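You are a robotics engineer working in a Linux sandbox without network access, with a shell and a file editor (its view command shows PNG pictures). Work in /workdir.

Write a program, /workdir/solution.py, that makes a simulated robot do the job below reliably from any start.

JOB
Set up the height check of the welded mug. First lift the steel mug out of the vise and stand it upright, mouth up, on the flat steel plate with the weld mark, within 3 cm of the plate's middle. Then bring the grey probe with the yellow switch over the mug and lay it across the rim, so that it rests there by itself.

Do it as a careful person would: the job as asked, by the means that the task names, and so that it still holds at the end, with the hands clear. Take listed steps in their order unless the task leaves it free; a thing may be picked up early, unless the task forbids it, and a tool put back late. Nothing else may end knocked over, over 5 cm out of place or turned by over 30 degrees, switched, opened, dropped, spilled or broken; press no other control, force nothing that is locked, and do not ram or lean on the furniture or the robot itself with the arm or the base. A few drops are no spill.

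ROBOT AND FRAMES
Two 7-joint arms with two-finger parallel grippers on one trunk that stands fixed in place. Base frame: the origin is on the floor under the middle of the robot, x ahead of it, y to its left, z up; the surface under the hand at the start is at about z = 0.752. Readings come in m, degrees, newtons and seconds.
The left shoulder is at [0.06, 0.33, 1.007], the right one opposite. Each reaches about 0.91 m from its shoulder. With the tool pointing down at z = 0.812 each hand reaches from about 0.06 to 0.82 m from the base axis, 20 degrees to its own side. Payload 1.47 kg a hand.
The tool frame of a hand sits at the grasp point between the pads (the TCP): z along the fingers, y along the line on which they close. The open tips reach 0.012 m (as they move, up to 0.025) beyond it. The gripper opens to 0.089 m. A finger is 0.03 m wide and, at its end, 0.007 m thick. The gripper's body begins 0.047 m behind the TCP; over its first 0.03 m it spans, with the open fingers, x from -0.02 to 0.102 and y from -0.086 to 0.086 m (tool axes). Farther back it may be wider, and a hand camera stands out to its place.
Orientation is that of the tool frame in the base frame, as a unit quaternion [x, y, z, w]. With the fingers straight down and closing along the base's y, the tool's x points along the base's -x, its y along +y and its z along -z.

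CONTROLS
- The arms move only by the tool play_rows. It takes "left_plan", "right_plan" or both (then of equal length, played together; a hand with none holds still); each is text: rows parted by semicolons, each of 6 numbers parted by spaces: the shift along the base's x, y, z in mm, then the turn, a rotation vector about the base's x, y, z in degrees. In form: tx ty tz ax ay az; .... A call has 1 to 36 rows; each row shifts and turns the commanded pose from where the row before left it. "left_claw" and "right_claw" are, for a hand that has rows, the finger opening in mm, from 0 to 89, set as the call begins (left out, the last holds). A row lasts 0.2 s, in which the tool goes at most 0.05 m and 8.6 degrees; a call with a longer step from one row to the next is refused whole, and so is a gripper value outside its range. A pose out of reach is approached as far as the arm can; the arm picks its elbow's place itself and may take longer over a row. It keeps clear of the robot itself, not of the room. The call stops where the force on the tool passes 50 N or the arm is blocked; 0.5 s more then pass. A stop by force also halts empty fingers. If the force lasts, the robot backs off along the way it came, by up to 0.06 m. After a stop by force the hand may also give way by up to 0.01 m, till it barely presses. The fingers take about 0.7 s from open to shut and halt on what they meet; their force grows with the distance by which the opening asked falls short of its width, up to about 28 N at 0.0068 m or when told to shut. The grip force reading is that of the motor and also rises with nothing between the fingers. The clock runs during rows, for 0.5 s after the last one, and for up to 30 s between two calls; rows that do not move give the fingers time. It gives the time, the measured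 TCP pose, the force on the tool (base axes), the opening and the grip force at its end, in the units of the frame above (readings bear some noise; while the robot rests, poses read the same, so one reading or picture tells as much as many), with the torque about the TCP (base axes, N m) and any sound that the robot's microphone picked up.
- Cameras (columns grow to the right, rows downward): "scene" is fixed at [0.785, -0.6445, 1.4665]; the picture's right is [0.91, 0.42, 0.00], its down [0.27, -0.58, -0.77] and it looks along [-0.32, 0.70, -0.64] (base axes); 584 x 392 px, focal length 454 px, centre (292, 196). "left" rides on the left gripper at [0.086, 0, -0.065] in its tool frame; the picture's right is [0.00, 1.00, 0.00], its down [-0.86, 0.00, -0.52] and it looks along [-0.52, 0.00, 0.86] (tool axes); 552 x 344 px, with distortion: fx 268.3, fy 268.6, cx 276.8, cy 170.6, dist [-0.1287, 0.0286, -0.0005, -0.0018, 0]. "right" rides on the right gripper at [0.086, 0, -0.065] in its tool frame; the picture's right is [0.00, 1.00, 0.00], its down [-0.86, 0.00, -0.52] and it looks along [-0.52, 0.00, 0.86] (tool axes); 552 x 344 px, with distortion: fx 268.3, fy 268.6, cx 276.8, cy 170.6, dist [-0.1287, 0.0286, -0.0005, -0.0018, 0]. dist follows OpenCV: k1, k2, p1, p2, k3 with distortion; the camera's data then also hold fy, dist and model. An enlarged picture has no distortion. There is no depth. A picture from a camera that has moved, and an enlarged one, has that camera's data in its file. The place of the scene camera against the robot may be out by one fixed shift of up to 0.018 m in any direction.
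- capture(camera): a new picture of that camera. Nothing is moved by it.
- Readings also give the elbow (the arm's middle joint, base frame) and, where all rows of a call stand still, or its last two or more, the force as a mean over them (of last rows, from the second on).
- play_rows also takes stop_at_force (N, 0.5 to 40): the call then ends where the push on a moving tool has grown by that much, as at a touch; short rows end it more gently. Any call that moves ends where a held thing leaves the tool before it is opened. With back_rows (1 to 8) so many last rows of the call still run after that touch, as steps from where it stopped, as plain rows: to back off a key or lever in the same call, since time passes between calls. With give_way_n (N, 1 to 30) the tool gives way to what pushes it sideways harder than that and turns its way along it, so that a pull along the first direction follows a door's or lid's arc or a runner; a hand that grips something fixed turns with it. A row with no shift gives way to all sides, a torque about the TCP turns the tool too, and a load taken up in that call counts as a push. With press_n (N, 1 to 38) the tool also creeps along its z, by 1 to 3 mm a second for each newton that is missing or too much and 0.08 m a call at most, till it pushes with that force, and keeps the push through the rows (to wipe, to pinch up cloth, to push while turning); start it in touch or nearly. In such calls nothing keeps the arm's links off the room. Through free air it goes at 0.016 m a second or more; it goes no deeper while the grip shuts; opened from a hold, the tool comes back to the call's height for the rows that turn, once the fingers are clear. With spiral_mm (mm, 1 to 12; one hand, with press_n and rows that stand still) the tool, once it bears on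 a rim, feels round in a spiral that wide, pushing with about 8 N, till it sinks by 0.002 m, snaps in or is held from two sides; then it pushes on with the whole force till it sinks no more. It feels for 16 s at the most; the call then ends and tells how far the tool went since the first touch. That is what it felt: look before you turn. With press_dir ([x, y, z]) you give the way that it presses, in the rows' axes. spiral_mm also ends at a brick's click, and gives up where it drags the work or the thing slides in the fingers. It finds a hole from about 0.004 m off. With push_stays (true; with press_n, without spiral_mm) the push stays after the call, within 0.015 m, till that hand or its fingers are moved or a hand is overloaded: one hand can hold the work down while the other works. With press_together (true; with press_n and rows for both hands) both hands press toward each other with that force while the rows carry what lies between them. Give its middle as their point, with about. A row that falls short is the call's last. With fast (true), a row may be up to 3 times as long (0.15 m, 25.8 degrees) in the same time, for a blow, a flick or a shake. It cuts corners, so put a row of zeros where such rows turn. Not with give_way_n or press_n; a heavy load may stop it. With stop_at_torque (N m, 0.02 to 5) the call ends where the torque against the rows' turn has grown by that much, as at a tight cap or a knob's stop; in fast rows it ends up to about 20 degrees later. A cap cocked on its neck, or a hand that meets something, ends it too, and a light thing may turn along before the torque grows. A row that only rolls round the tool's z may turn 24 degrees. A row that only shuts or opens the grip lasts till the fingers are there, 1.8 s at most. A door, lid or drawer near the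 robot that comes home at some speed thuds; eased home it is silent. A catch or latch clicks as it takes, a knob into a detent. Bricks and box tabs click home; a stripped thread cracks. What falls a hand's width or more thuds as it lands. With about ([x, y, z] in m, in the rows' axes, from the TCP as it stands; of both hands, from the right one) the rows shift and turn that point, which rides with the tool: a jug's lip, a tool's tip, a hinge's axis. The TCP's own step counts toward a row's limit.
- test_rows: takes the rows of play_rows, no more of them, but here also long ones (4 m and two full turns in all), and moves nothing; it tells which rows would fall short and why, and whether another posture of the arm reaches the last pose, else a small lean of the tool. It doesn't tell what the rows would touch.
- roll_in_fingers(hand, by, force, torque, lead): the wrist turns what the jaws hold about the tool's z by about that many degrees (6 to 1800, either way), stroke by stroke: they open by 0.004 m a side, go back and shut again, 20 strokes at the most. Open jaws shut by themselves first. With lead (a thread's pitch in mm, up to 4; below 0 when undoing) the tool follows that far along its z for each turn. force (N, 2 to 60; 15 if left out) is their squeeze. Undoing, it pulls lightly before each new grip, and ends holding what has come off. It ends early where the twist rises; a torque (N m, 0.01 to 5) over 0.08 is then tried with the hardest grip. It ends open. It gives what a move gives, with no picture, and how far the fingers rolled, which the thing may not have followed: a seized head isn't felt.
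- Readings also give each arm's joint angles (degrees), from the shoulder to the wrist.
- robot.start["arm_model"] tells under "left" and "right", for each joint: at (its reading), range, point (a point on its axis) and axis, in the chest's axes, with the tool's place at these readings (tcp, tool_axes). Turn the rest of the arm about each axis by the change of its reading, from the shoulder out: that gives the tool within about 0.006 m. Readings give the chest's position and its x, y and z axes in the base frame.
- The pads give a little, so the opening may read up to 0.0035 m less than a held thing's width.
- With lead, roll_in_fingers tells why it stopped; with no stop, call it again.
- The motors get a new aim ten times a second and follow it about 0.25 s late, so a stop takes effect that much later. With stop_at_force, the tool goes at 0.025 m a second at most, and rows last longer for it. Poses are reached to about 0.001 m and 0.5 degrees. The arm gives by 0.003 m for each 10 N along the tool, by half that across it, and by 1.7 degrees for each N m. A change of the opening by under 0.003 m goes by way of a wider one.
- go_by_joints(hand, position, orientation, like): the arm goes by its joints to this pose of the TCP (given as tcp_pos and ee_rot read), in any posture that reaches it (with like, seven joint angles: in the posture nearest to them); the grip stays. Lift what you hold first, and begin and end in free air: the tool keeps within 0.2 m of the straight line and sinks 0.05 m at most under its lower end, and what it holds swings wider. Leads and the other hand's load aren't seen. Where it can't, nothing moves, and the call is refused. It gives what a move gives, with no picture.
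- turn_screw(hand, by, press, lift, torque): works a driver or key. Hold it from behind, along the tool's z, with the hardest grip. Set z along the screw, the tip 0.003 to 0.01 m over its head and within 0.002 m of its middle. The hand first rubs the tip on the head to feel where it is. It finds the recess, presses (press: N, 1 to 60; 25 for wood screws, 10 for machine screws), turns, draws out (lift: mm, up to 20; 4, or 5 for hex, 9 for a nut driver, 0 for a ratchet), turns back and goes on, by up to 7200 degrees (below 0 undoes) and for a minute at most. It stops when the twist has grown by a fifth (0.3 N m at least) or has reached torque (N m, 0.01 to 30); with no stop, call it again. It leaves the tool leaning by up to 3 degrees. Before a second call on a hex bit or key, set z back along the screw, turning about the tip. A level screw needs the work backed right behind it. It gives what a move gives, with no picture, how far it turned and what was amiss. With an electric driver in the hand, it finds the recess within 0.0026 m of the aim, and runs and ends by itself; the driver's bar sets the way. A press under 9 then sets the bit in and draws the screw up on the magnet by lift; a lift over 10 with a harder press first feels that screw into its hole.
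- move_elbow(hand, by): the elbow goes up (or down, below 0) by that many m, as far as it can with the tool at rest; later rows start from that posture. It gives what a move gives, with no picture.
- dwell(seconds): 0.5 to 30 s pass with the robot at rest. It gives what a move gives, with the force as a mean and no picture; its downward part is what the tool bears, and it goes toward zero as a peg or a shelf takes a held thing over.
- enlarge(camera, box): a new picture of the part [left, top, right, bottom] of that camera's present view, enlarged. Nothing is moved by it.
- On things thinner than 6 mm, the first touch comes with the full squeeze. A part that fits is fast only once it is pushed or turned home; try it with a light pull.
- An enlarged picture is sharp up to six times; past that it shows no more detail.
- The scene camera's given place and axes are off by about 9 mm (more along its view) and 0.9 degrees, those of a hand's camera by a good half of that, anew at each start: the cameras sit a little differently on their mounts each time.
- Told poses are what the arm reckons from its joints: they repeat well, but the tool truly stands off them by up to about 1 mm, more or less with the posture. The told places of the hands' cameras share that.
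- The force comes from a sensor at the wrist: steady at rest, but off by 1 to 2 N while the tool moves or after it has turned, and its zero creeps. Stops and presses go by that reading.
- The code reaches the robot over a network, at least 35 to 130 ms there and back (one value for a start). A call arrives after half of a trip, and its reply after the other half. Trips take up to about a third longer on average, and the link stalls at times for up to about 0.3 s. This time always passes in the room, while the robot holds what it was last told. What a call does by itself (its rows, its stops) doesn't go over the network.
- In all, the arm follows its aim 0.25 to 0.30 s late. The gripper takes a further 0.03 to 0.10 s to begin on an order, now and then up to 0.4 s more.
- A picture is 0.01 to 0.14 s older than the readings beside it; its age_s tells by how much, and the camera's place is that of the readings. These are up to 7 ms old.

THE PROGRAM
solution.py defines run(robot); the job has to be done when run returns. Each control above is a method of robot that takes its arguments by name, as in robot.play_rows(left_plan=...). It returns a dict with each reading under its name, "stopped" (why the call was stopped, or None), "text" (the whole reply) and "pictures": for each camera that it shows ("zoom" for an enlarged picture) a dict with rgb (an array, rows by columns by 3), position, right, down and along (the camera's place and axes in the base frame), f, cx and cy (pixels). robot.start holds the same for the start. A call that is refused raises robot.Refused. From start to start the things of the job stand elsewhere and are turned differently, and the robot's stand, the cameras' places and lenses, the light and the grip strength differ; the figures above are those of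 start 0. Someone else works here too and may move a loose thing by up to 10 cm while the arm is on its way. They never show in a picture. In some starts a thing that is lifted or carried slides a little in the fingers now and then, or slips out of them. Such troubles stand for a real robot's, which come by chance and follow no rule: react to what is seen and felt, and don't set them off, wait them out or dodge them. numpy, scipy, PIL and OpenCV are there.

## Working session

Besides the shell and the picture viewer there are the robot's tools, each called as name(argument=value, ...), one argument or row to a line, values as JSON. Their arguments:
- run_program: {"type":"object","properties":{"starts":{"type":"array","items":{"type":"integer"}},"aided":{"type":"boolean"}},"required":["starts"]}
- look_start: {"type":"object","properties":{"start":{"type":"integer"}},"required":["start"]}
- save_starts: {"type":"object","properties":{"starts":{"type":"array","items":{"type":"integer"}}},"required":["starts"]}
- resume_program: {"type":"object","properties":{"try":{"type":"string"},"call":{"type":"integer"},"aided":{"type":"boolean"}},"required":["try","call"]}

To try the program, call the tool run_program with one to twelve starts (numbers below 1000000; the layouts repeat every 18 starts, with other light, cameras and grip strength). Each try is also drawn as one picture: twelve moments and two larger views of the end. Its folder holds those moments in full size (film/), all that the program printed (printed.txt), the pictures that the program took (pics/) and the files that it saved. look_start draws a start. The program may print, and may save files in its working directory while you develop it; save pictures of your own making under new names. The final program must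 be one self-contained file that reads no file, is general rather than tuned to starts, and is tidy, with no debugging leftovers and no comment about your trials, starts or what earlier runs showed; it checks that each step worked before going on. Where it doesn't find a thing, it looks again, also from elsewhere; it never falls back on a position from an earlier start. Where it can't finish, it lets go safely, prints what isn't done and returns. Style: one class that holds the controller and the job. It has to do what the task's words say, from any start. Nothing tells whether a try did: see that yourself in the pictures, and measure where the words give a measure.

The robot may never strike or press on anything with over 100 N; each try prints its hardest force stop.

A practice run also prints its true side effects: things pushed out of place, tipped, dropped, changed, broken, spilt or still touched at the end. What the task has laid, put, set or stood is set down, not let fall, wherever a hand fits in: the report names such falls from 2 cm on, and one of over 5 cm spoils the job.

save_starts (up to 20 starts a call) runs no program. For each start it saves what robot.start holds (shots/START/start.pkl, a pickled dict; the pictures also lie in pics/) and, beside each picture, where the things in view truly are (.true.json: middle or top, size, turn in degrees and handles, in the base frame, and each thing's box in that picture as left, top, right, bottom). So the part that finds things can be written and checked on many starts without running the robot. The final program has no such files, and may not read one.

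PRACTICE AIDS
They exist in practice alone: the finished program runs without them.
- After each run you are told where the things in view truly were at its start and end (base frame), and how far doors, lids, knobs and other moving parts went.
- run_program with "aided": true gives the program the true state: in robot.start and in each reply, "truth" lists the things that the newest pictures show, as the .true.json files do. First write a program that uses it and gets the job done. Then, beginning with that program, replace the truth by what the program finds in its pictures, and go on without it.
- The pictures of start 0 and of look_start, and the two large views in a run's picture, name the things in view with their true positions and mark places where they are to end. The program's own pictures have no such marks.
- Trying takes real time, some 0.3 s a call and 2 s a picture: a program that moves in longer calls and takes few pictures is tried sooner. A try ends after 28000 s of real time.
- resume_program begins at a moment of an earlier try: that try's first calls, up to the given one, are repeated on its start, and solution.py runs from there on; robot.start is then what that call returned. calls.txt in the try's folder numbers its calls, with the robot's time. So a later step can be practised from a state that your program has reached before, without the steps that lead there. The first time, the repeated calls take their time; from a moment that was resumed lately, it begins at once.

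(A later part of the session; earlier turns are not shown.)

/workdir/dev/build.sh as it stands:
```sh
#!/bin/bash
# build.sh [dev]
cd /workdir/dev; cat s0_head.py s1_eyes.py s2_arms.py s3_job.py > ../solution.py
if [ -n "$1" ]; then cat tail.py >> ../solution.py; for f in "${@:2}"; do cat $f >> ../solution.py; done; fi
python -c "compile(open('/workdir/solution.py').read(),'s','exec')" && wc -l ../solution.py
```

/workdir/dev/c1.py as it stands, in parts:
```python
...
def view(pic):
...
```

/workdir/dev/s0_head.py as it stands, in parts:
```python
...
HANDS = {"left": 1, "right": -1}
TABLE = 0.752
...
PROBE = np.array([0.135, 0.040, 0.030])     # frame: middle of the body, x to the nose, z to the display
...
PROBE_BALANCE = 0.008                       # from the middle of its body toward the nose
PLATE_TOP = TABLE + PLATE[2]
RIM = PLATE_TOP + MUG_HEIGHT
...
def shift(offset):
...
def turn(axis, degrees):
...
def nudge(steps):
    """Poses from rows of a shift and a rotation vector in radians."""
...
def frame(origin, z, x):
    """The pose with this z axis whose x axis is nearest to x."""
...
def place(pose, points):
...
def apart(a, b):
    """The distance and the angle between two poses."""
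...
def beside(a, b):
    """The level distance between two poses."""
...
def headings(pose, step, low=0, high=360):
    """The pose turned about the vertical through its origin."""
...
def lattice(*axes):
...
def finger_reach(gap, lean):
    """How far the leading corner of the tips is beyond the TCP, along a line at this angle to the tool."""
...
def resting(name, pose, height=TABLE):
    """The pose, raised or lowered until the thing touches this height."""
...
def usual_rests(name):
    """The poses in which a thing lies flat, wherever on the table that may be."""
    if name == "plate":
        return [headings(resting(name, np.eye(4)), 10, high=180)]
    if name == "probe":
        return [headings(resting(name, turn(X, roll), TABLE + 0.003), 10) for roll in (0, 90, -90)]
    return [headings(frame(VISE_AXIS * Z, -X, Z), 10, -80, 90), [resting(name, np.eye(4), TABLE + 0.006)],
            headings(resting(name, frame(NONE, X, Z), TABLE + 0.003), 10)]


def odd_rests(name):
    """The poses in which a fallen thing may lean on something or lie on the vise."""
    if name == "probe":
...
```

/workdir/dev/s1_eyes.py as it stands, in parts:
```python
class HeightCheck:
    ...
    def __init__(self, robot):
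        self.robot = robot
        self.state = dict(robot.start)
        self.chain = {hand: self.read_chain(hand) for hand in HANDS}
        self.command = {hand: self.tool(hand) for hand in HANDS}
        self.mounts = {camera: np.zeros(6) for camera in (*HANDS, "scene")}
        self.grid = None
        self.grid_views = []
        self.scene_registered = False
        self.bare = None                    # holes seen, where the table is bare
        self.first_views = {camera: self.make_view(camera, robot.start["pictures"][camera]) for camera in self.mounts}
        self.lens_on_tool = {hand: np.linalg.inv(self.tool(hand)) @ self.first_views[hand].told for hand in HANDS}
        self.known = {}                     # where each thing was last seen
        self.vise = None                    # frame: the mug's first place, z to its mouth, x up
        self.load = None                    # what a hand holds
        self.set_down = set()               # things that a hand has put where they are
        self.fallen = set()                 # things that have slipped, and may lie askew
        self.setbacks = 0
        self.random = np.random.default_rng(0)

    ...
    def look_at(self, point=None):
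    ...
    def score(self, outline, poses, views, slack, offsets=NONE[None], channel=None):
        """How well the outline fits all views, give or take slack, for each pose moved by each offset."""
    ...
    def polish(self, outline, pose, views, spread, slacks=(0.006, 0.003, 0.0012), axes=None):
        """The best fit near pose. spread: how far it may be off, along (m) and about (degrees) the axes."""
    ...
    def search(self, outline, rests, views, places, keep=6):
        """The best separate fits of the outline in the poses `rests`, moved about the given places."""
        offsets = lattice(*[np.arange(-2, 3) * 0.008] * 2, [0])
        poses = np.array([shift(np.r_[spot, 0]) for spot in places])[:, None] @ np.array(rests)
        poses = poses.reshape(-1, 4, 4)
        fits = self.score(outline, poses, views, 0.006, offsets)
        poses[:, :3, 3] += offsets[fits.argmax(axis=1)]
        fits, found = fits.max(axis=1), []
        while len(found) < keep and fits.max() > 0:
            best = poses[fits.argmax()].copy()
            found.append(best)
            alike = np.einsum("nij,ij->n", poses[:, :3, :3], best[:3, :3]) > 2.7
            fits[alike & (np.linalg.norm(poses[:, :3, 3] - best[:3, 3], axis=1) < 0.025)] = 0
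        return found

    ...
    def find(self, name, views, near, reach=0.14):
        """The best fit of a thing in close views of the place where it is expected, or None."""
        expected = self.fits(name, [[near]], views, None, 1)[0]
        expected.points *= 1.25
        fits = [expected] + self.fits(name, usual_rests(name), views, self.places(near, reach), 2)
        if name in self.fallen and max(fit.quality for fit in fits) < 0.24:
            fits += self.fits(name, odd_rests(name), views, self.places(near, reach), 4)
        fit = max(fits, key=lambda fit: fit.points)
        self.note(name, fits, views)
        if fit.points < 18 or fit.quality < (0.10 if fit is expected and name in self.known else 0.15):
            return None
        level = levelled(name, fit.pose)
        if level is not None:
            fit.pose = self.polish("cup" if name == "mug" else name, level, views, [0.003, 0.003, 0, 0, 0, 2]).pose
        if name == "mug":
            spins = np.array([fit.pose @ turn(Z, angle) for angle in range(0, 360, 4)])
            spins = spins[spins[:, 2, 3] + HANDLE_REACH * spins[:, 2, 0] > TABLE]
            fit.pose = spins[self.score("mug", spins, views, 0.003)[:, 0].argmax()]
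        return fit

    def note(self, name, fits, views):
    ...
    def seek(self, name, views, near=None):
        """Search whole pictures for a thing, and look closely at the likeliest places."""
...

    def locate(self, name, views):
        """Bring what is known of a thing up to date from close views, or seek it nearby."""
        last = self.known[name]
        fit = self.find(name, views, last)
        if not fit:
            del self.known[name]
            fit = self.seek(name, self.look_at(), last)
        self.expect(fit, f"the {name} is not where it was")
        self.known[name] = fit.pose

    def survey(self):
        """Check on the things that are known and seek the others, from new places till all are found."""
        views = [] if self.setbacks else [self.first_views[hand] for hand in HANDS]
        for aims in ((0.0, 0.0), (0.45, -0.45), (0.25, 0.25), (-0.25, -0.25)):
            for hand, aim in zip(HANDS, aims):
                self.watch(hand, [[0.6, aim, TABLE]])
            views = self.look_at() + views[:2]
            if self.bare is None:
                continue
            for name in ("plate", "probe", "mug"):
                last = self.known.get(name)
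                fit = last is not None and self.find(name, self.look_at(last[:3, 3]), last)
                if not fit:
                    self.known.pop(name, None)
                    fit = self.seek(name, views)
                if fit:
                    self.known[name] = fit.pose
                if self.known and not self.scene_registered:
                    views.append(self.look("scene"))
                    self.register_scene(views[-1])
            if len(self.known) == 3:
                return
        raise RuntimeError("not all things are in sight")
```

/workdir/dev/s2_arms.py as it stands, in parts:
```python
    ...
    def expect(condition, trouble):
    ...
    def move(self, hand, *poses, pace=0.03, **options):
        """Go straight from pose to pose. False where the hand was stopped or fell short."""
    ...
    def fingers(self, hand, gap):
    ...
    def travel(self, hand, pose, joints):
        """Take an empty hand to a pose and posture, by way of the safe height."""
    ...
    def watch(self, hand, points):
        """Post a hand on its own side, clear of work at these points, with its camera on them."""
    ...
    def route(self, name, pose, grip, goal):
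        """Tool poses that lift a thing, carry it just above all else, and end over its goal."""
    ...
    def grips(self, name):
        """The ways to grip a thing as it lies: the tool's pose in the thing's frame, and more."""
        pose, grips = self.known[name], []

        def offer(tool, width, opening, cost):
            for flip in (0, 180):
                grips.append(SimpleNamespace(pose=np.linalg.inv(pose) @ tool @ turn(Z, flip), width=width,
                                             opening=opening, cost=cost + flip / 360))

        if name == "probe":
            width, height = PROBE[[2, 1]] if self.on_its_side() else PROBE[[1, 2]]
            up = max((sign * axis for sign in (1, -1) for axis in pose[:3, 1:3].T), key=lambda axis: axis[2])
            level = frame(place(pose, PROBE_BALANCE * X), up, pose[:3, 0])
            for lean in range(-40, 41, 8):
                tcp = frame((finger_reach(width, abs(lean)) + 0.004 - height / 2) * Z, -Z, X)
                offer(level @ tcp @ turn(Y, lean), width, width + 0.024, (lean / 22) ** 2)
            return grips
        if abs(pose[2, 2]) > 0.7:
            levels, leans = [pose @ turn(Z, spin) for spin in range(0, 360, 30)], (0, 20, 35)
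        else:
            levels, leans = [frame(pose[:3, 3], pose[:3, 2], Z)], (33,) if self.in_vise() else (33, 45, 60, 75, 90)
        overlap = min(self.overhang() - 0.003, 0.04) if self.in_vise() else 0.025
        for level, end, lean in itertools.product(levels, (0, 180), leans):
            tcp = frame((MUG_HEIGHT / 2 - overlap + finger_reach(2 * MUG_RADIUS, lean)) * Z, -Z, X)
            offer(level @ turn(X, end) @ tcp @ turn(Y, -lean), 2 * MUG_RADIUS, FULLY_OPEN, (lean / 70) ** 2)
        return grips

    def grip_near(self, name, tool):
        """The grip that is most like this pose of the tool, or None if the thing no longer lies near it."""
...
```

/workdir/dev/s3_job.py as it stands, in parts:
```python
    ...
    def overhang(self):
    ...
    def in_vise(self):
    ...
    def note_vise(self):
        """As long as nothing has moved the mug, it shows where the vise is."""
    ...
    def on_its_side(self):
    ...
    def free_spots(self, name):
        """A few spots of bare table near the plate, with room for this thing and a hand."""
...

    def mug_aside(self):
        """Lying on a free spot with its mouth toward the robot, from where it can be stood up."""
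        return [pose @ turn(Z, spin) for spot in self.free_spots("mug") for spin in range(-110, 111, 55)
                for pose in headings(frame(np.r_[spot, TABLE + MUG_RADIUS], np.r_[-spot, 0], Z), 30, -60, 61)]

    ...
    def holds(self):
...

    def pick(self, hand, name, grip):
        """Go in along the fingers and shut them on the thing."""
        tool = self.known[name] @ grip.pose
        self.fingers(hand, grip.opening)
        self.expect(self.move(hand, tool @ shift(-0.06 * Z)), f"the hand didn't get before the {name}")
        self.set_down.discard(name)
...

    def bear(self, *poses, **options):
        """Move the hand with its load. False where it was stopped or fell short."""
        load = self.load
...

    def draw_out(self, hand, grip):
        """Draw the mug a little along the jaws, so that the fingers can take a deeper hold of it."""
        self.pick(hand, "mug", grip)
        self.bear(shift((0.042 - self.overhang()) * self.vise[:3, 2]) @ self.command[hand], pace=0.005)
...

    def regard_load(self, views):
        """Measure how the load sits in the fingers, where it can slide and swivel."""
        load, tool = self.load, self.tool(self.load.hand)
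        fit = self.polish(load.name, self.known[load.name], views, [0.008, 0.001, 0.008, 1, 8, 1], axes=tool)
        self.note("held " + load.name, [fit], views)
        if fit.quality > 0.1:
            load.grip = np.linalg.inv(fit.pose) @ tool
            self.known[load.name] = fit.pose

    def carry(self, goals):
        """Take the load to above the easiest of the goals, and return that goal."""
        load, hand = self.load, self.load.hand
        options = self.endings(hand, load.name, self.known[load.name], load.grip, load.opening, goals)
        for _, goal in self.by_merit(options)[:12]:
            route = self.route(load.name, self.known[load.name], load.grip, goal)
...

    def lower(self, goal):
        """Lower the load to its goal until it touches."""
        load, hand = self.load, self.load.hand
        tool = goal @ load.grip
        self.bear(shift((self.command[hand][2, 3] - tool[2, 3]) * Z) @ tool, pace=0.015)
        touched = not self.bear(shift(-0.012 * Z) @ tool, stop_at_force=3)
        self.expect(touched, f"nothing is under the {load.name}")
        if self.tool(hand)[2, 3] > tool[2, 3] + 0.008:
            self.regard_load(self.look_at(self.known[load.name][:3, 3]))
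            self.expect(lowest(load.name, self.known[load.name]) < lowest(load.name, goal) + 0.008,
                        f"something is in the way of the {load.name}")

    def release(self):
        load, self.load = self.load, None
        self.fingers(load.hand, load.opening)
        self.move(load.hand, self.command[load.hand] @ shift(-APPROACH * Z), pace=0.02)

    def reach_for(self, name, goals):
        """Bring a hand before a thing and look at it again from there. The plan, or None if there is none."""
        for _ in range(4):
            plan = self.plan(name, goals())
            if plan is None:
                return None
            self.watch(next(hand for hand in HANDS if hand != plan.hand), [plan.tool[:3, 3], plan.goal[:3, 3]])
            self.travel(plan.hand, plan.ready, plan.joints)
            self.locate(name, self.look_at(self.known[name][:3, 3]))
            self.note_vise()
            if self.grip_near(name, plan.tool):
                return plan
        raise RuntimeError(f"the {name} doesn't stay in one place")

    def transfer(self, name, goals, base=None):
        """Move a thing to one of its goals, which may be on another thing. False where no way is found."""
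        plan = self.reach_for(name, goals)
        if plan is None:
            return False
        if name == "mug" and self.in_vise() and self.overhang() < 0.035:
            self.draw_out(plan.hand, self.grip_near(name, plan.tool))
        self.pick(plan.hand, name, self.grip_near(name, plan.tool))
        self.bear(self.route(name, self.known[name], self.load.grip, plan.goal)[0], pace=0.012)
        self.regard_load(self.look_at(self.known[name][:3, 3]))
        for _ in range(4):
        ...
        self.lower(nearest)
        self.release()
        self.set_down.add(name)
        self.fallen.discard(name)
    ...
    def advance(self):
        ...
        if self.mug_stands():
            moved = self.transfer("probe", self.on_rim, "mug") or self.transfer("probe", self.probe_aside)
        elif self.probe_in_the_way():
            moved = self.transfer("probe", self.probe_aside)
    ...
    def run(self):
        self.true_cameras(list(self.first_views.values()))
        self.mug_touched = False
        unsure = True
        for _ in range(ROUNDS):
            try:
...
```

```bash
cd /workdir/dev && python - <<'EOF'
p='s1_eyes.py'; s=open(p).read()
s=s.replace('''        self.load = None                    # what a hand holds
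''','''        self.mug_touched = False
        self.load = None                    # what a hand holds
''')
s=s.replace('''        poses = np.array([shift(np.r_[spot, 0]) for spot in places])[:, None] @ np.array(rests)
        poses = poses.reshape(-1, 4, 4)
''','''        poses = np.array([shift(np.r_[spot, 0]) for spot in places]).reshape(-1, 1, 4, 4) @ np.array(rests)
        poses = poses.reshape(-1, 4, 4)
''').replace("while len(found) < keep and fits.max() > 0:","while len(found) < keep and fits.max(initial=0) > 0:")
s=s.replace('''        if name in self.fallen and max(fit.quality for fit in fits) < 0.24:
''','''        if max(fit.quality for fit in fits) < (0.24 if name in self.fallen else 0.10) and name != "plate":
''')
s=s.replace('''        if fit.points < 18 or fit.quality < (0.10 if fit is expected and name in self.known else 0.15):
            return None
''','''        points, quality = (12, 0.10) if fit is expected and name in self.known else (16, 0.15)
        if fit.points < points or fit.quality < quality:
            return None
''')
a=s.index("    def locate(self, name, views):"); b=s.index("    def survey(self):")
s=s[:a]+'''    def locate(self, name, views):
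        """Bring what is known of a thing up to date. Where it has moved, look until two looks agree."""
        for _ in range(6):
            last = self.known[name]
            fit = self.find(name, views, last)
            if not fit:
                del self.known[name]
                fit = self.seek(name, self.look_at(), last)
            self.expect(fit, f"the {name} is not where it was")
            self.known[name] = fit.pose
            if beside(last, fit.pose) < 0.005:
                return
            views = self.look_at(fit.pose[:3, 3])
        raise RuntimeError(f"the {name} doesn't stay in one place")

'''+s[b:]
s=s.replace('''            if len(self.known) == 3:
                return
''','''            for view in self.first_views.values():
                view.cache.clear()
            if len(self.known) == 3:
                return
''')
open(p,'w').write(s)

p='s2_arms.py'; s=open(p).read()
old=s[s.index('        if name == "probe":\n            width, height'):s.index("            return grips\n        if abs(pose[2, 2]) > 0.7:")]
s=s.replace(old,'''        if name == "probe":
            width, height, overlap, room = (*PROBE[[2, 1]], 0.018, 0.012) if self.on_its_side() else (*PROBE[1:], 0.026, 0.024)
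            up = max((sign * axis for sign in (1, -1) for axis in pose[:3, 1:3].T), key=lambda axis: axis[2])
            level = frame(place(pose, PROBE_BALANCE * X), up, pose[:3, 0])
            for lean in range(-40, 41, 8):
                tcp = frame((height / 2 - overlap + finger_reach(width, abs(lean))) * Z, -Z, X)
                offer(level @ tcp @ turn(Y, lean), width, width + room, (lean / 22) ** 2)
''')
open(p,'w').write(s)

p='s3_job.py'; s=open(p).read()
a=s.index("    def pick(self"); b=s.index("    def bear(self")
s=s[:a]+'''    def line_up(self, hand, name, tool):
        """Look at a thing and set the open hand before it. The grip, or None if it is no longer near the tool pose."""
        self.locate(name, self.look_at(self.known[name][:3, 3]))
        self.note_vise()
        grip = self.grip_near(name, tool)
        if grip:
            self.fingers(hand, grip.opening)
            self.expect(self.move(hand, self.known[name] @ grip.pose @ shift(-0.06 * Z)),
                        f"the hand didn't get before the {name}")
        return grip

    def pick(self, hand, name, tool):
        """After a last look, go in along the fingers and shut them on the thing."""
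        grip = self.line_up(hand, name, tool)
        self.expect(grip, f"the {name} has moved away from the hand")
        tool = self.known[name] @ grip.pose
        self.set_down.discard(name)
        self.mug_touched |= name == "mug"
        if not self.move(hand, tool, stop_at_force=5):
            self.expect(apart(self.tool(hand), tool)[0] < 0.008, f"the fingers met something on the way to the {name}")
            self.move(hand, self.command[hand] @ shift(-0.004 * Z))
        self.fingers(hand, 0)
        self.load = SimpleNamespace(hand=hand, name=name, width=grip.width, opening=grip.opening, home=self.known[name],
                                    grip=np.linalg.inv(self.known[name]) @ self.tool(hand))
        self.expect(self.holds(), f"the fingers missed the {name}")

'''+s[b:]
s=s.replace('''    def draw_out(self, hand, grip):''','''    def draw_out(self, hand, tool):''').replace('self.pick(hand, "mug", grip)','self.pick(hand, "mug", tool)')
a=s.index("    def regard_load(self"); b=s.index("    def carry(self")
s=s[:a]+'''    def regard_load(self, views):
        """Measure how the load sits in the fingers, where it can slide and swivel."""
        load, tool = self.load, self.tool(self.load.hand)
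        slides, swivels = np.arange(-5, 6) * 0.008, np.radians(range(-64, 65, 8))
        poses = tool @ nudge(lattice(slides, [0], slides, [0], swivels, [0])) @ np.linalg.inv(load.grip)
        fits = [self.polish(load.name, pose, views, [0.008, 0.001, 0.008, 1, 8, 1], axes=tool)
                for pose in (self.known[load.name], poses[self.score(load.name, poses, views, 0.006)[:, 0].argmax()])]
        fit = fits[int(fits[1].points > 1.25 * fits[0].points + 2)]
        self.note("held " + load.name, fits, views)
        if fit.quality > 0.1:
            load.grip = np.linalg.inv(fit.pose) @ tool
            self.known[load.name] = fit.pose

'''+s[b:]
a=s.index("    def lower(self"); b=s.index("    def release(self")
s=s[:a]+'''    def lower(self, goal):
        """Lower the load to its goal. True where it touched something."""
        hand, tool = self.load.hand, goal @ self.load.grip
        self.bear(shift((self.command[hand][2, 3] - tool[2, 3]) * Z) @ tool, pace=0.015)
        return not self.bear(shift(-0.012 * Z) @ tool, stop_at_force=3)

    def review(self, goal, goals, base):
        """Look at the load and at what it is to rest on. The goal that is now the most like this one."""
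        views = self.look_at((goal[:3, 3] + self.known[self.load.name][:3, 3]) / 2)
        self.regard_load(views)
        if base:
            self.locate(base, views)
        return min(goals(), key=lambda pose: apart(pose, goal) @ np.array([1, 0.001]), default=goal)

    def put(self, goals, base):
        """Bring the load to a goal, until it is both felt and seen to sit there."""
        name = self.load.name
        for _ in range(5):
            goal = self.review(self.carry(goals()), goals, base)
            if beside(goal, self.known[name]) < 0.04:
                touched = self.lower(goal)
                goal = self.review(goal, goals, base)
                distance, tilt = apart(goal, self.known[name])[0], np.linalg.norm((goal - self.known[name])[2, :3])
                if touched and distance < 0.010 and tilt < np.radians(8):
                    return
        raise RuntimeError(f"the {name} doesn't come to sit in its place")

'''+s[b:]
a=s.index("    def reach_for(self"); b=s.index("        self.release()\n        self.set_down.add")
s=s[:a]+'''    def reach_for(self, name, goals):
        """Bring one hand before a thing, with the other watching. The plan, or None if there is none."""
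        for _ in range(4):
            plan = self.plan(name, goals())
            if plan is None:
                return None
            self.watch(next(hand for hand in HANDS if hand != plan.hand), [plan.tool[:3, 3], plan.goal[:3, 3]])
            self.travel(plan.hand, plan.ready, plan.joints)
            if self.line_up(plan.hand, name, plan.tool):
                return plan
        raise RuntimeError(f"the {name} doesn't stay in one place")

    def transfer(self, name, goals, base=None):
        """Move a thing to one of its goals, which may be on another thing. False where no way is found."""
        plan = self.reach_for(name, goals)
        if plan is None:
            return False
        if name == "mug" and self.in_vise() and self.overhang() < 0.035:
            self.draw_out(plan.hand, plan.tool)
        self.pick(plan.hand, name, plan.tool)
        self.bear(self.route(name, self.known[name], self.load.grip, plan.goal)[0], pace=0.012)
        self.regard_load(self.look_at(self.known[name][:3, 3]))
        self.put(goals, base)
'''+s[b:]
s=s.replace('''    def mug_aside(self):''','''    def probe_tipped(self):
        """On a free spot, rolled from its side so far that it sinks onto its underside when let go."""
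        roll = np.copysign(TIPPED_ROLL, self.known["probe"][2, 1])
        return [pose for spot in self.free_spots("probe")
                for pose in headings(resting("probe", shift(np.r_[spot, 0]) @ turn(X, roll)), 15)]

    def mug_aside(self):''')
s=s.replace('''            moved = self.transfer("probe", self.on_rim, "mug") or self.transfer("probe", self.probe_aside)
''','''            moved = ((self.on_its_side() and self.setbacks < 8 and self.transfer("probe", self.probe_tipped))
                     or self.transfer("probe", self.on_rim, "mug") or self.transfer("probe", self.probe_aside))
''')
s=s.replace("        self.mug_touched = False\n        unsure","        unsure")
open(p,'w').write(s)
p='s0_head.py'; s=open(p).read()
s=s.replace("PLATE_TOP = TABLE","TIPPED_ROLL = 38                            # from level; less than that at which it balances on an edge\nPLATE_TOP = TABLE",1)
open(p,'w').write(s)
EOF
./build.sh dev
```

```text
1230 ../solution.py
```

run_program(
  starts=[0,1,3,4,8,9,11,12],
  aided=true,
)

```text
start 0: the program ran to its end; ended at 109 s after 90 calls; force stops 0; side effects: none; picture: runs/014_start0/film.png
truly, at the start (base frame, m): steel mug middle [0.786, -0.089, 0.856], turned 90.0 degrees; weld test plate middle [0.474, -0.21, 0.758], turned 41.0 degrees; laser height probe middle [0.746, 0.07, 0.767], turned 0.0 degrees; clear spatter guard middle [0.722, -0.319, 0.787], turned -96.0 degrees
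truly, at the end (base frame, m): steel mug middle [0.494, -0.214, 0.819], turned -12.0 degrees; weld test plate middle [0.474, -0.21, 0.758], turned 41.0 degrees; laser height probe middle [0.476, -0.209, 0.889], turned -45.0 degrees; probe switch middle [0.437, -0.17, 0.911], turned to 0.0 degrees (shut 0.0, open 60.0); clear spatter guard middle [0.722, -0.319, 0.787], turned -96.0 degrees; vise jaw middle [0.795, -0.155, 0.822], slid to 0.0 (shut -0.07, open 0.036); machine vise middle [0.795, -0.149, 0.798], turned -90.0 degrees; vise screw middle [0.795, -0.333, 0.821], turned to 0.0 degrees (shut 0.0, open 360.0)
truly, parts that move: vise jaw slides from -70 (shut) to 36 (open) mm: 0 at the start, 0 to 0 on the way, 0 at the end; probe switch turns from 0 (shut) to 60 (open) degrees: 0 at the start, 0 to 0 on the way, 0 at the end; vise screw turns from 0 (shut) to 360 (open) degrees: 0 at the start, 0 to 0 on the way, 0 at the end; pendant stop button slides from 0 (shut) to 6 (open) mm: 0 at the start, 0 to 0 on the way, 0 at the end; pendant enabling button slides from 0 (shut) to 3 (open) mm: -0 at the start, -0 to -0 on the way, -0 at the end; RUN key slides from 0 (shut) to 2 (open) mm: -0 at the start, -0 to -0 on the way, -0 at the end; pendant mode switch turns from 0 (shut) to 60 (open) degrees: 0 at the start, 0 to 0 on the way, 0 at the end; SPEED key slides from 0 (shut) to 2 (open) mm: -0 at the start, -0 to -0 on the way, -0 at the end
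The mug stands on the plate and the probe lies across its rim.

start 1: the program ran to its end; ended at 105 s after 89 calls; force stops 0; side effects: none; picture: runs/014_start1/film.png
truly, at the start (base frame, m): steel mug middle [0.786, -0.089, 0.856], turned 90.0 degrees; weld test plate middle [0.514, -0.061, 0.758], turned -65.0 degrees; laser height probe middle [0.746, 0.07, 0.767], turned 0.0 degrees
truly, at the end (base frame, m): steel mug middle [0.529, -0.076, 0.819], turned -46.0 degrees; weld test plate middle [0.514, -0.061, 0.758], turned -65.0 degrees; laser height probe middle [0.517, -0.062, 0.889], turned 0.0 degrees; probe switch middle [0.461, -0.062, 0.911], turned to 0.0 degrees (shut 0.0, open 60.0); vise jaw middle [0.795, -0.155, 0.822], slid to 0.0 (shut -0.07, open 0.036); machine vise middle [0.795, -0.149, 0.798], turned -90.0 degrees; clear spatter guard middle [0.722, -0.319, 0.787], turned -96.0 degrees
truly, parts that move: vise jaw slides from -70 (shut) to 36 (open) mm: 0 at the start, 0 to 0 on the way, 0 at the end; probe switch turns from 0 (shut) to 60 (open) degrees: 0 at the start, 0 to 0 on the way, 0 at the end; vise screw turns from 0 (shut) to 360 (open) degrees: 0 at the start, 0 to 0 on the way, 0 at the end; pendant stop button slides from 0 (shut) to 6 (open) mm: 0 at the start, 0 to 0 on the way, 0 at the end; pendant enabling button slides from 0 (shut) to 3 (open) mm: -0 at the start, -0 to -0 on the way, -0 at the end; RUN key slides from 0 (shut) to 2 (open) mm: -0 at the start, -0 to -0 on the way, -0 at the end; pendant mode switch turns from 0 (shut) to 60 (open) degrees: 0 at the start, 0 to 0 on the way, 0 at the end; SPEED key slides from 0 (shut) to 2 (open) mm: -0 at the start, -0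 to -0 on the way, -0 at the end
The mug stands on the plate and the probe lies across its rim.

start 3: the program ran to its end; ended at 201 s after 224 calls; force stops 0; side effects: none; picture: runs/014_start3/film.png
truly, at the start (base frame, m): steel mug middle [0.786, -0.139, 0.856], turned 90.0 degrees; weld test plate middle [0.537, -0.081, 0.758], turned 131.0 degrees; laser height probe middle [0.745, 0.02, 0.767], turned 0.0 degrees
truly, at the end (base frame, m): steel mug middle [0.55, -0.096, 0.819], turned -46.0 degrees; weld test plate middle [0.537, -0.081, 0.758], turned 131.0 degrees; laser height probe middle [0.537, -0.08, 0.894], turned 11.0 degrees; probe switch middle [0.486, -0.111, 0.894], turned to 0.0 degrees (shut 0.0, open 60.0); vise jaw middle [0.795, -0.205, 0.822], slid to 0.0 (shut -0.07, open 0.036); machine vise middle [0.795, -0.199, 0.798], turned -90.0 degrees; clear spatter guard middle [0.722, -0.369, 0.787], turned -96.0 degrees
truly, parts that move: vise jaw slides from -70 (shut) to 36 (open) mm: 0 at the start, 0 to 0 on the way, 0 at the end; probe switch turns from 0 (shut) to 60 (open) degrees: 0 at the start, 0 to 0 on the way, 0 at the end; vise screw turns from 0 (shut) to 360 (open) degrees: 0 at the start, 0 to 0 on the way, 0 at the end; pendant stop button slides from 0 (shut) to 6 (open) mm: 0 at the start, 0 to 0 on the way, 0 at the end; pendant enabling button slides from 0 (shut) to 3 (open) mm: -0 at the start, -0 to -0 on the way, -0 at the end; RUN key slides from 0 (shut) to 2 (open) mm: -0 at the start, -0 to -0 on the way, -0 at the end; pendant mode switch turns from 0 (shut) to 60 (open) degrees: 0 at the start, 0 to 0 on the way, 0 at the end; SPEED key slides from 0 (shut) to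 2 (open) mm: -0 at the start, -0 to -0 on the way, -0 at the end
Setback: the probe slipped out of the fingers.
Setback: no way was found to take the next step.
Setback: no way was found to take the next step.
Setback: no way was found to take the next step.
Setback: no way was found to take the next step.
Setback: no way was found to take the next step.
Setback: no way was found to take the next step.
Setback: the probe slipped out of the fingers.
The mug stands on the plate and the probe lies across its rim.

start 4: the program ran to its end; ended at 103 s after 89 calls; force stops 0; side effects: none; picture: runs/014_start4/film.png
truly, at the start (base frame, m): steel mug middle [0.786, -0.089, 0.856], turned 90.0 degrees; weld test plate middle [0.482, 0.003, 0.758], turned 13.0 degrees; laser height probe middle [0.745, 0.07, 0.767], turned 0.0 degrees
truly, at the end (base frame, m): steel mug middle [0.499, -0.006, 0.819], turned -28.0 degrees; weld test plate middle [0.482, 0.003, 0.758], turned 13.0 degrees; laser height probe middle [0.483, 0.004, 0.889], turned 0.0 degrees; probe switch middle [0.428, 0.004, 0.911], turned to 0.0 degrees (shut 0.0, open 60.0); vise jaw middle [0.795, -0.155, 0.822], slid to 0.0 (shut -0.07, open 0.036)
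truly, parts that move: vise jaw slides from -70 (shut) to 36 (open) mm: 0 at the start, 0 to 0 on the way, 0 at the end; probe switch turns from 0 (shut) to 60 (open) degrees: 0 at the start, 0 to 0 on the way, 0 at the end; vise screw turns from 0 (shut) to 360 (open) degrees: 0 at the start, 0 to 0 on the way, 0 at the end; pendant stop button slides from 0 (shut) to 6 (open) mm: 0 at the start, 0 to 0 on the way, 0 at the end; pendant enabling button slides from 0 (shut) to 3 (open) mm: -0 at the start, -0 to -0 on the way, -0 at the end; RUN key slides from 0 (shut) to 2 (open) mm: -0 at the start, -0 to -0 on the way, -0 at the end; pendant mode switch turns from 0 (shut) to 60 (open) degrees: 0 at the start, 0 to 0 on the way, 0 at the end; SPEED key slides from 0 (shut) to 2 (open) mm: -0 at the start, -0 to -0 on the way, -0 at the end
The mug stands on the plate and the probe lies across its rim.

start 8: the program ran to its end; ended at 104 s after 90 calls; force stops 0; side effects: none; picture: runs/014_start8/film.png
truly, at the start (base frame, m): steel mug middle [0.736, -0.139, 0.856], turned 90.0 degrees; weld test plate middle [0.481, -0.149, 0.758], turned 161.0 degrees; laser height probe middle [0.696, 0.02, 0.767], turned 0.0 degrees; probe switch middle [0.64, 0.02, 0.789], turned to 0.0 degrees (shut 0.0, open 60.0); clear spatter guard middle [0.672, -0.369, 0.787], turned -96.0 degrees; pendant enabling button middle [0.705, 0.195, 0.796], slid to -0.0 (shut 0.0, open 0.003); HOLD key middle [0.671, 0.306, 0.812], slid to -0.0 (shut 0.0, open 0.002); RUN key middle [0.688, 0.284, 0.812], slid to -0.0 (shut 0.0, open 0.002); GAS key middle [0.653, 0.329, 0.812], slid to -0.0 (shut 0.0, open 0.002)
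truly, at the end (base frame, m): steel mug middle [0.501, -0.154, 0.819], turned -14.0 degrees; weld test plate middle [0.481, -0.149, 0.758], turned 161.0 degrees; laser height probe middle [0.485, -0.151, 0.889], turned -15.0 degrees; probe switch middle [0.431, -0.137, 0.911], turned to 0.0 degrees (shut 0.0, open 60.0); vise jaw middle [0.745, -0.205, 0.822], slid to 0.0 (shut -0.07, open 0.036); machine vise middle [0.745, -0.199, 0.798], turned -90.0 degrees; clear spatter guard middle [0.672, -0.369, 0.787], turned -96.0 degrees; vise screw middle [0.745, -0.383, 0.821], turned to 0.0 degrees (shut 0.0, open 360.0)
truly, parts that move: probe switch turns from 0 (shut) to 60 (open) degrees: 0 at the start, 0 to 0 on the way, 0 at the end; pendant enabling button slides from 0 (shut) to 3 (open) mm: -0 at the start, -0 to -0 on the way, -0 at the end; HOLD key slides from 0 (shut) to 2 (open) mm: -0 at the start, -0 to -0 on the way, -0 at the end; RUN key slides from 0 (shut) to 2 (open) mm: -0 at the start, -0 to -0 on the way, -0 at the end; GAS key slides from 0 (shut) to 2 (open) mm: -0 at the start, -0 to -0 on the way, -0 at the end; vise jaw slides from -70 (shut) to 36 (open) mm: 0 at the start, 0 to 0 on the way, 0 at the end; vise screw turns from 0 (shut) to 360 (open) degrees: 0 at the start, 0 to 0 on the way, 0 at the end; pendant stop button slides from 0 (shut) to 6 (open) mm: 0 at the start, 0 to 0 on the way, 0 at the end
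The mug stands on the plate and the probe lies across its rim.

start 9: the program ran to its end; ended at 129 s after 123 calls; force stops 0; side effects: none; picture: runs/014_start9/film.png
truly, at the start (base frame, m): steel mug middle [0.686, -0.089, 0.856], turned 90.0 degrees; weld test plate middle [0.412, 0.035, 0.758], turned 41.0 degrees; laser height probe middle [0.646, 0.07, 0.767], turned 0.0 degrees; probe switch middle [0.59, 0.07, 0.789], turned to 0.0 degrees (shut 0.0, open 60.0); GAS key middle [0.603, 0.379, 0.812], slid to -0.0 (shut 0.0, open 0.002); HOLD key middle [0.621, 0.356, 0.812], slid to -0.0 (shut 0.0, open 0.002); clear spatter guard middle [0.622, -0.319, 0.787], turned -96.0 degrees; pendant enabling button middle [0.655, 0.245, 0.796], slid to -0.0 (shut 0.0, open 0.003); CLEAR key middle [0.586, 0.401, 0.812], slid to -0.0 (shut 0.0, open 0.002)
truly, at the end (base frame, m): steel mug middle [0.427, 0.05, 0.819], turned 46.0 degrees; weld test plate middle [0.412, 0.035, 0.758], turned 41.0 degrees; laser height probe middle [0.415, 0.037, 0.889], turned 16.0 degrees; probe switch middle [0.361, 0.022, 0.911], turned to 0.0 degrees (shut 0.0, open 60.0); pendant enabling button middle [0.655, 0.245, 0.796], slid to -0.0 (shut 0.0, open 0.003); vise jaw middle [0.695, -0.155, 0.822], slid to 0.0 (shut -0.07, open 0.036); pendant stop button middle [0.71, 0.221, 0.836], slid to 0.0 (shut 0.0, open 0.006); machine vise middle [0.695, -0.149, 0.798], turned -90.0 degrees; RUN key middle [0.638, 0.334, 0.812], slid to -0.0 (shut 0.0, open 0.002); HOLD key middle [0.621, 0.356, 0.812], slid to -0.0 (shut 0.0, open 0.002)
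truly, parts that move: probe switch turns from 0 (shut) to 60 (open) degrees: 0 at the start, 0 to 0 on the way, 0 at the end; GAS key slides from 0 (shut) to 2 (open) mm: -0 at the start, -0 to -0 on the way, -0 at the end; HOLD key slides from 0 (shut) to 2 (open) mm: -0 at the start, -0 to -0 on the way, -0 at the end; pendant enabling button slides from 0 (shut) to 3 (open) mm: -0 at the start, -0 to -0 on the way, -0 at the end; CLEAR key slides from 0 (shut) to 2 (open) mm: -0 at the start, -0 to -0 on the way, -0 at the end; vise jaw slides from -70 (shut) to 36 (open) mm: 0 at the start, 0 to 0 on the way, 0 at the end; vise screw turns from 0 (shut) to 360 (open) degrees: 0 at the start, 0 to 0 on the way, 0 at the end; pendant stop button slides from 0 (shut) to 6 (open) mm: 0 at the start, 0 to 0 on the way, 0 at the end
Setback: the probe slipped out of the fingers.
The mug stands on the plate and the probe lies across its rim.

start 11: the program ran to its end; ended at 393 s after 349 calls; force stops 0; side effects: none; picture: runs/014_start11/film.png
truly, at the start (base frame, m): steel mug middle [0.786, -0.039, 0.856], turned 90.0 degrees; weld test plate middle [0.543, -0.033, 0.758], turned -106.0 degrees; laser height probe middle [0.746, 0.12, 0.767], turned 0.0 degrees
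truly, at the end (base frame, m): steel mug middle [0.549, -0.052, 0.819], turned -76.0 degrees; weld test plate middle [0.543, -0.033, 0.758], turned -106.0 degrees; laser height probe middle [0.543, -0.031, 0.889], turned -76.0 degrees; probe switch middle [0.529, 0.023, 0.867], turned to 0.0 degrees (shut 0.0, open 60.0); vise jaw middle [0.795, -0.105, 0.822], slid to 0.0 (shut -0.07, open 0.036); machine vise middle [0.795, -0.099, 0.798], turned -90.0 degrees; pendant stop button middle [0.81, 0.271, 0.836], slid to 0.0 (shut 0.0, open 0.006); clear spatter guard middle [0.722, -0.269, 0.787], turned -96.0 degrees; pendant enabling button middle [0.755, 0.295, 0.796], slid to -0.0 (shut 0.0, open 0.003)
truly, parts that move: vise jaw slides from -70 (shut) to 36 (open) mm: 0 at the start, 0 to 0 on the way, 0 at the end; probe switch turns from 0 (shut) to 60 (open) degrees: 0 at the start, 0 to 0.3 on the way, 0 at the end; vise screw turns from 0 (shut) to 360 (open) degrees: 0 at the start, 0 to 0 on the way, 0 at the end; pendant stop button slides from 0 (shut) to 6 (open) mm: 0 at the start, 0 to 0 on the way, 0 at the end; pendant enabling button slides from 0 (shut) to 3 (open) mm: -0 at the start, -0 to -0 on the way, -0 at the end; RUN key slides from 0 (shut) to 2 (open) mm: -0 at the start, -0 to -0 on the way, -0 at the end; pendant mode switch turns from 0 (shut) to 60 (open) degrees: 0 at the start, 0 to 0 on the way, 0 at the end; SPEED key slides from 0 (shut) to 2 (open) mm: -0 at the start, -0 to -0 on the way, -0 at the end
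Setback: the probe slipped out of the fingers.
Setback: the probe is not where it was.
Setback: no way was found to carry the probe to its place.
Setback: the probe slipped out of the fingers.
Setback: no way was found to carry the probe to its place.
The mug stands on the plate and the probe lies across its rim.

start 12: the program ran to its end; ended at 108 s after 90 calls; force stops 0; side effects: none; picture: runs/014_start12/film.png
truly, at the start (base frame, m): steel mug middle [0.786, -0.089, 0.856], turned 90.0 degrees; weld test plate middle [0.494, -0.211, 0.758], turned 134.0 degrees; laser height probe middle [0.746, 0.07, 0.767], turned 0.0 degrees
truly, at the end (base frame, m): steel mug middle [0.51, -0.221, 0.819], turned -31.0 degrees; weld test plate middle [0.494, -0.211, 0.758], turned 134.0 degrees; laser height probe middle [0.493, -0.211, 0.889], turned -45.0 degrees; probe switch middle [0.454, -0.172, 0.911], turned to 0.0 degrees (shut 0.0, open 60.0); clear spatter guard middle [0.722, -0.319, 0.787], turned -96.0 degrees; vise jaw middle [0.795, -0.155, 0.822], slid to 0.0 (shut -0.07, open 0.036); machine vise middle [0.795, -0.149, 0.798], turned -90.0 degrees; vise screw middle [0.795, -0.333, 0.821], turned to 0.0 degrees (shut 0.0, open 360.0)
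truly, parts that move: vise jaw slides from -70 (shut) to 36 (open) mm: 0 at the start, 0 to 0 on the way, 0 at the end; probe switch turns from 0 (shut) to 60 (open) degrees: 0 at the start, 0 to 0 on the way, 0 at the end; vise screw turns from 0 (shut) to 360 (open) degrees: 0 at the start, 0 to 0 on the way, 0 at the end; pendant stop button slides from 0 (shut) to 6 (open) mm: 0 at the start, 0 to 0 on the way, 0 at the end; pendant enabling button slides from 0 (shut) to 3 (open) mm: -0 at the start, -0 to -0 on the way, -0 at the end; RUN key slides from 0 (shut) to 2 (open) mm: -0 at the start, -0 to -0 on the way, -0 at the end; pendant mode switch turns from 0 (shut) to 60 (open) degrees: 0 at the start, 0 to 0 on the way, 0 at the end; SPEED key slides from 0 (shut) to 2 (open) mm: -0 at the start, -0 to -0 on the way, -0 at the end
The mug stands on the plate and the probe lies across its rim.
```

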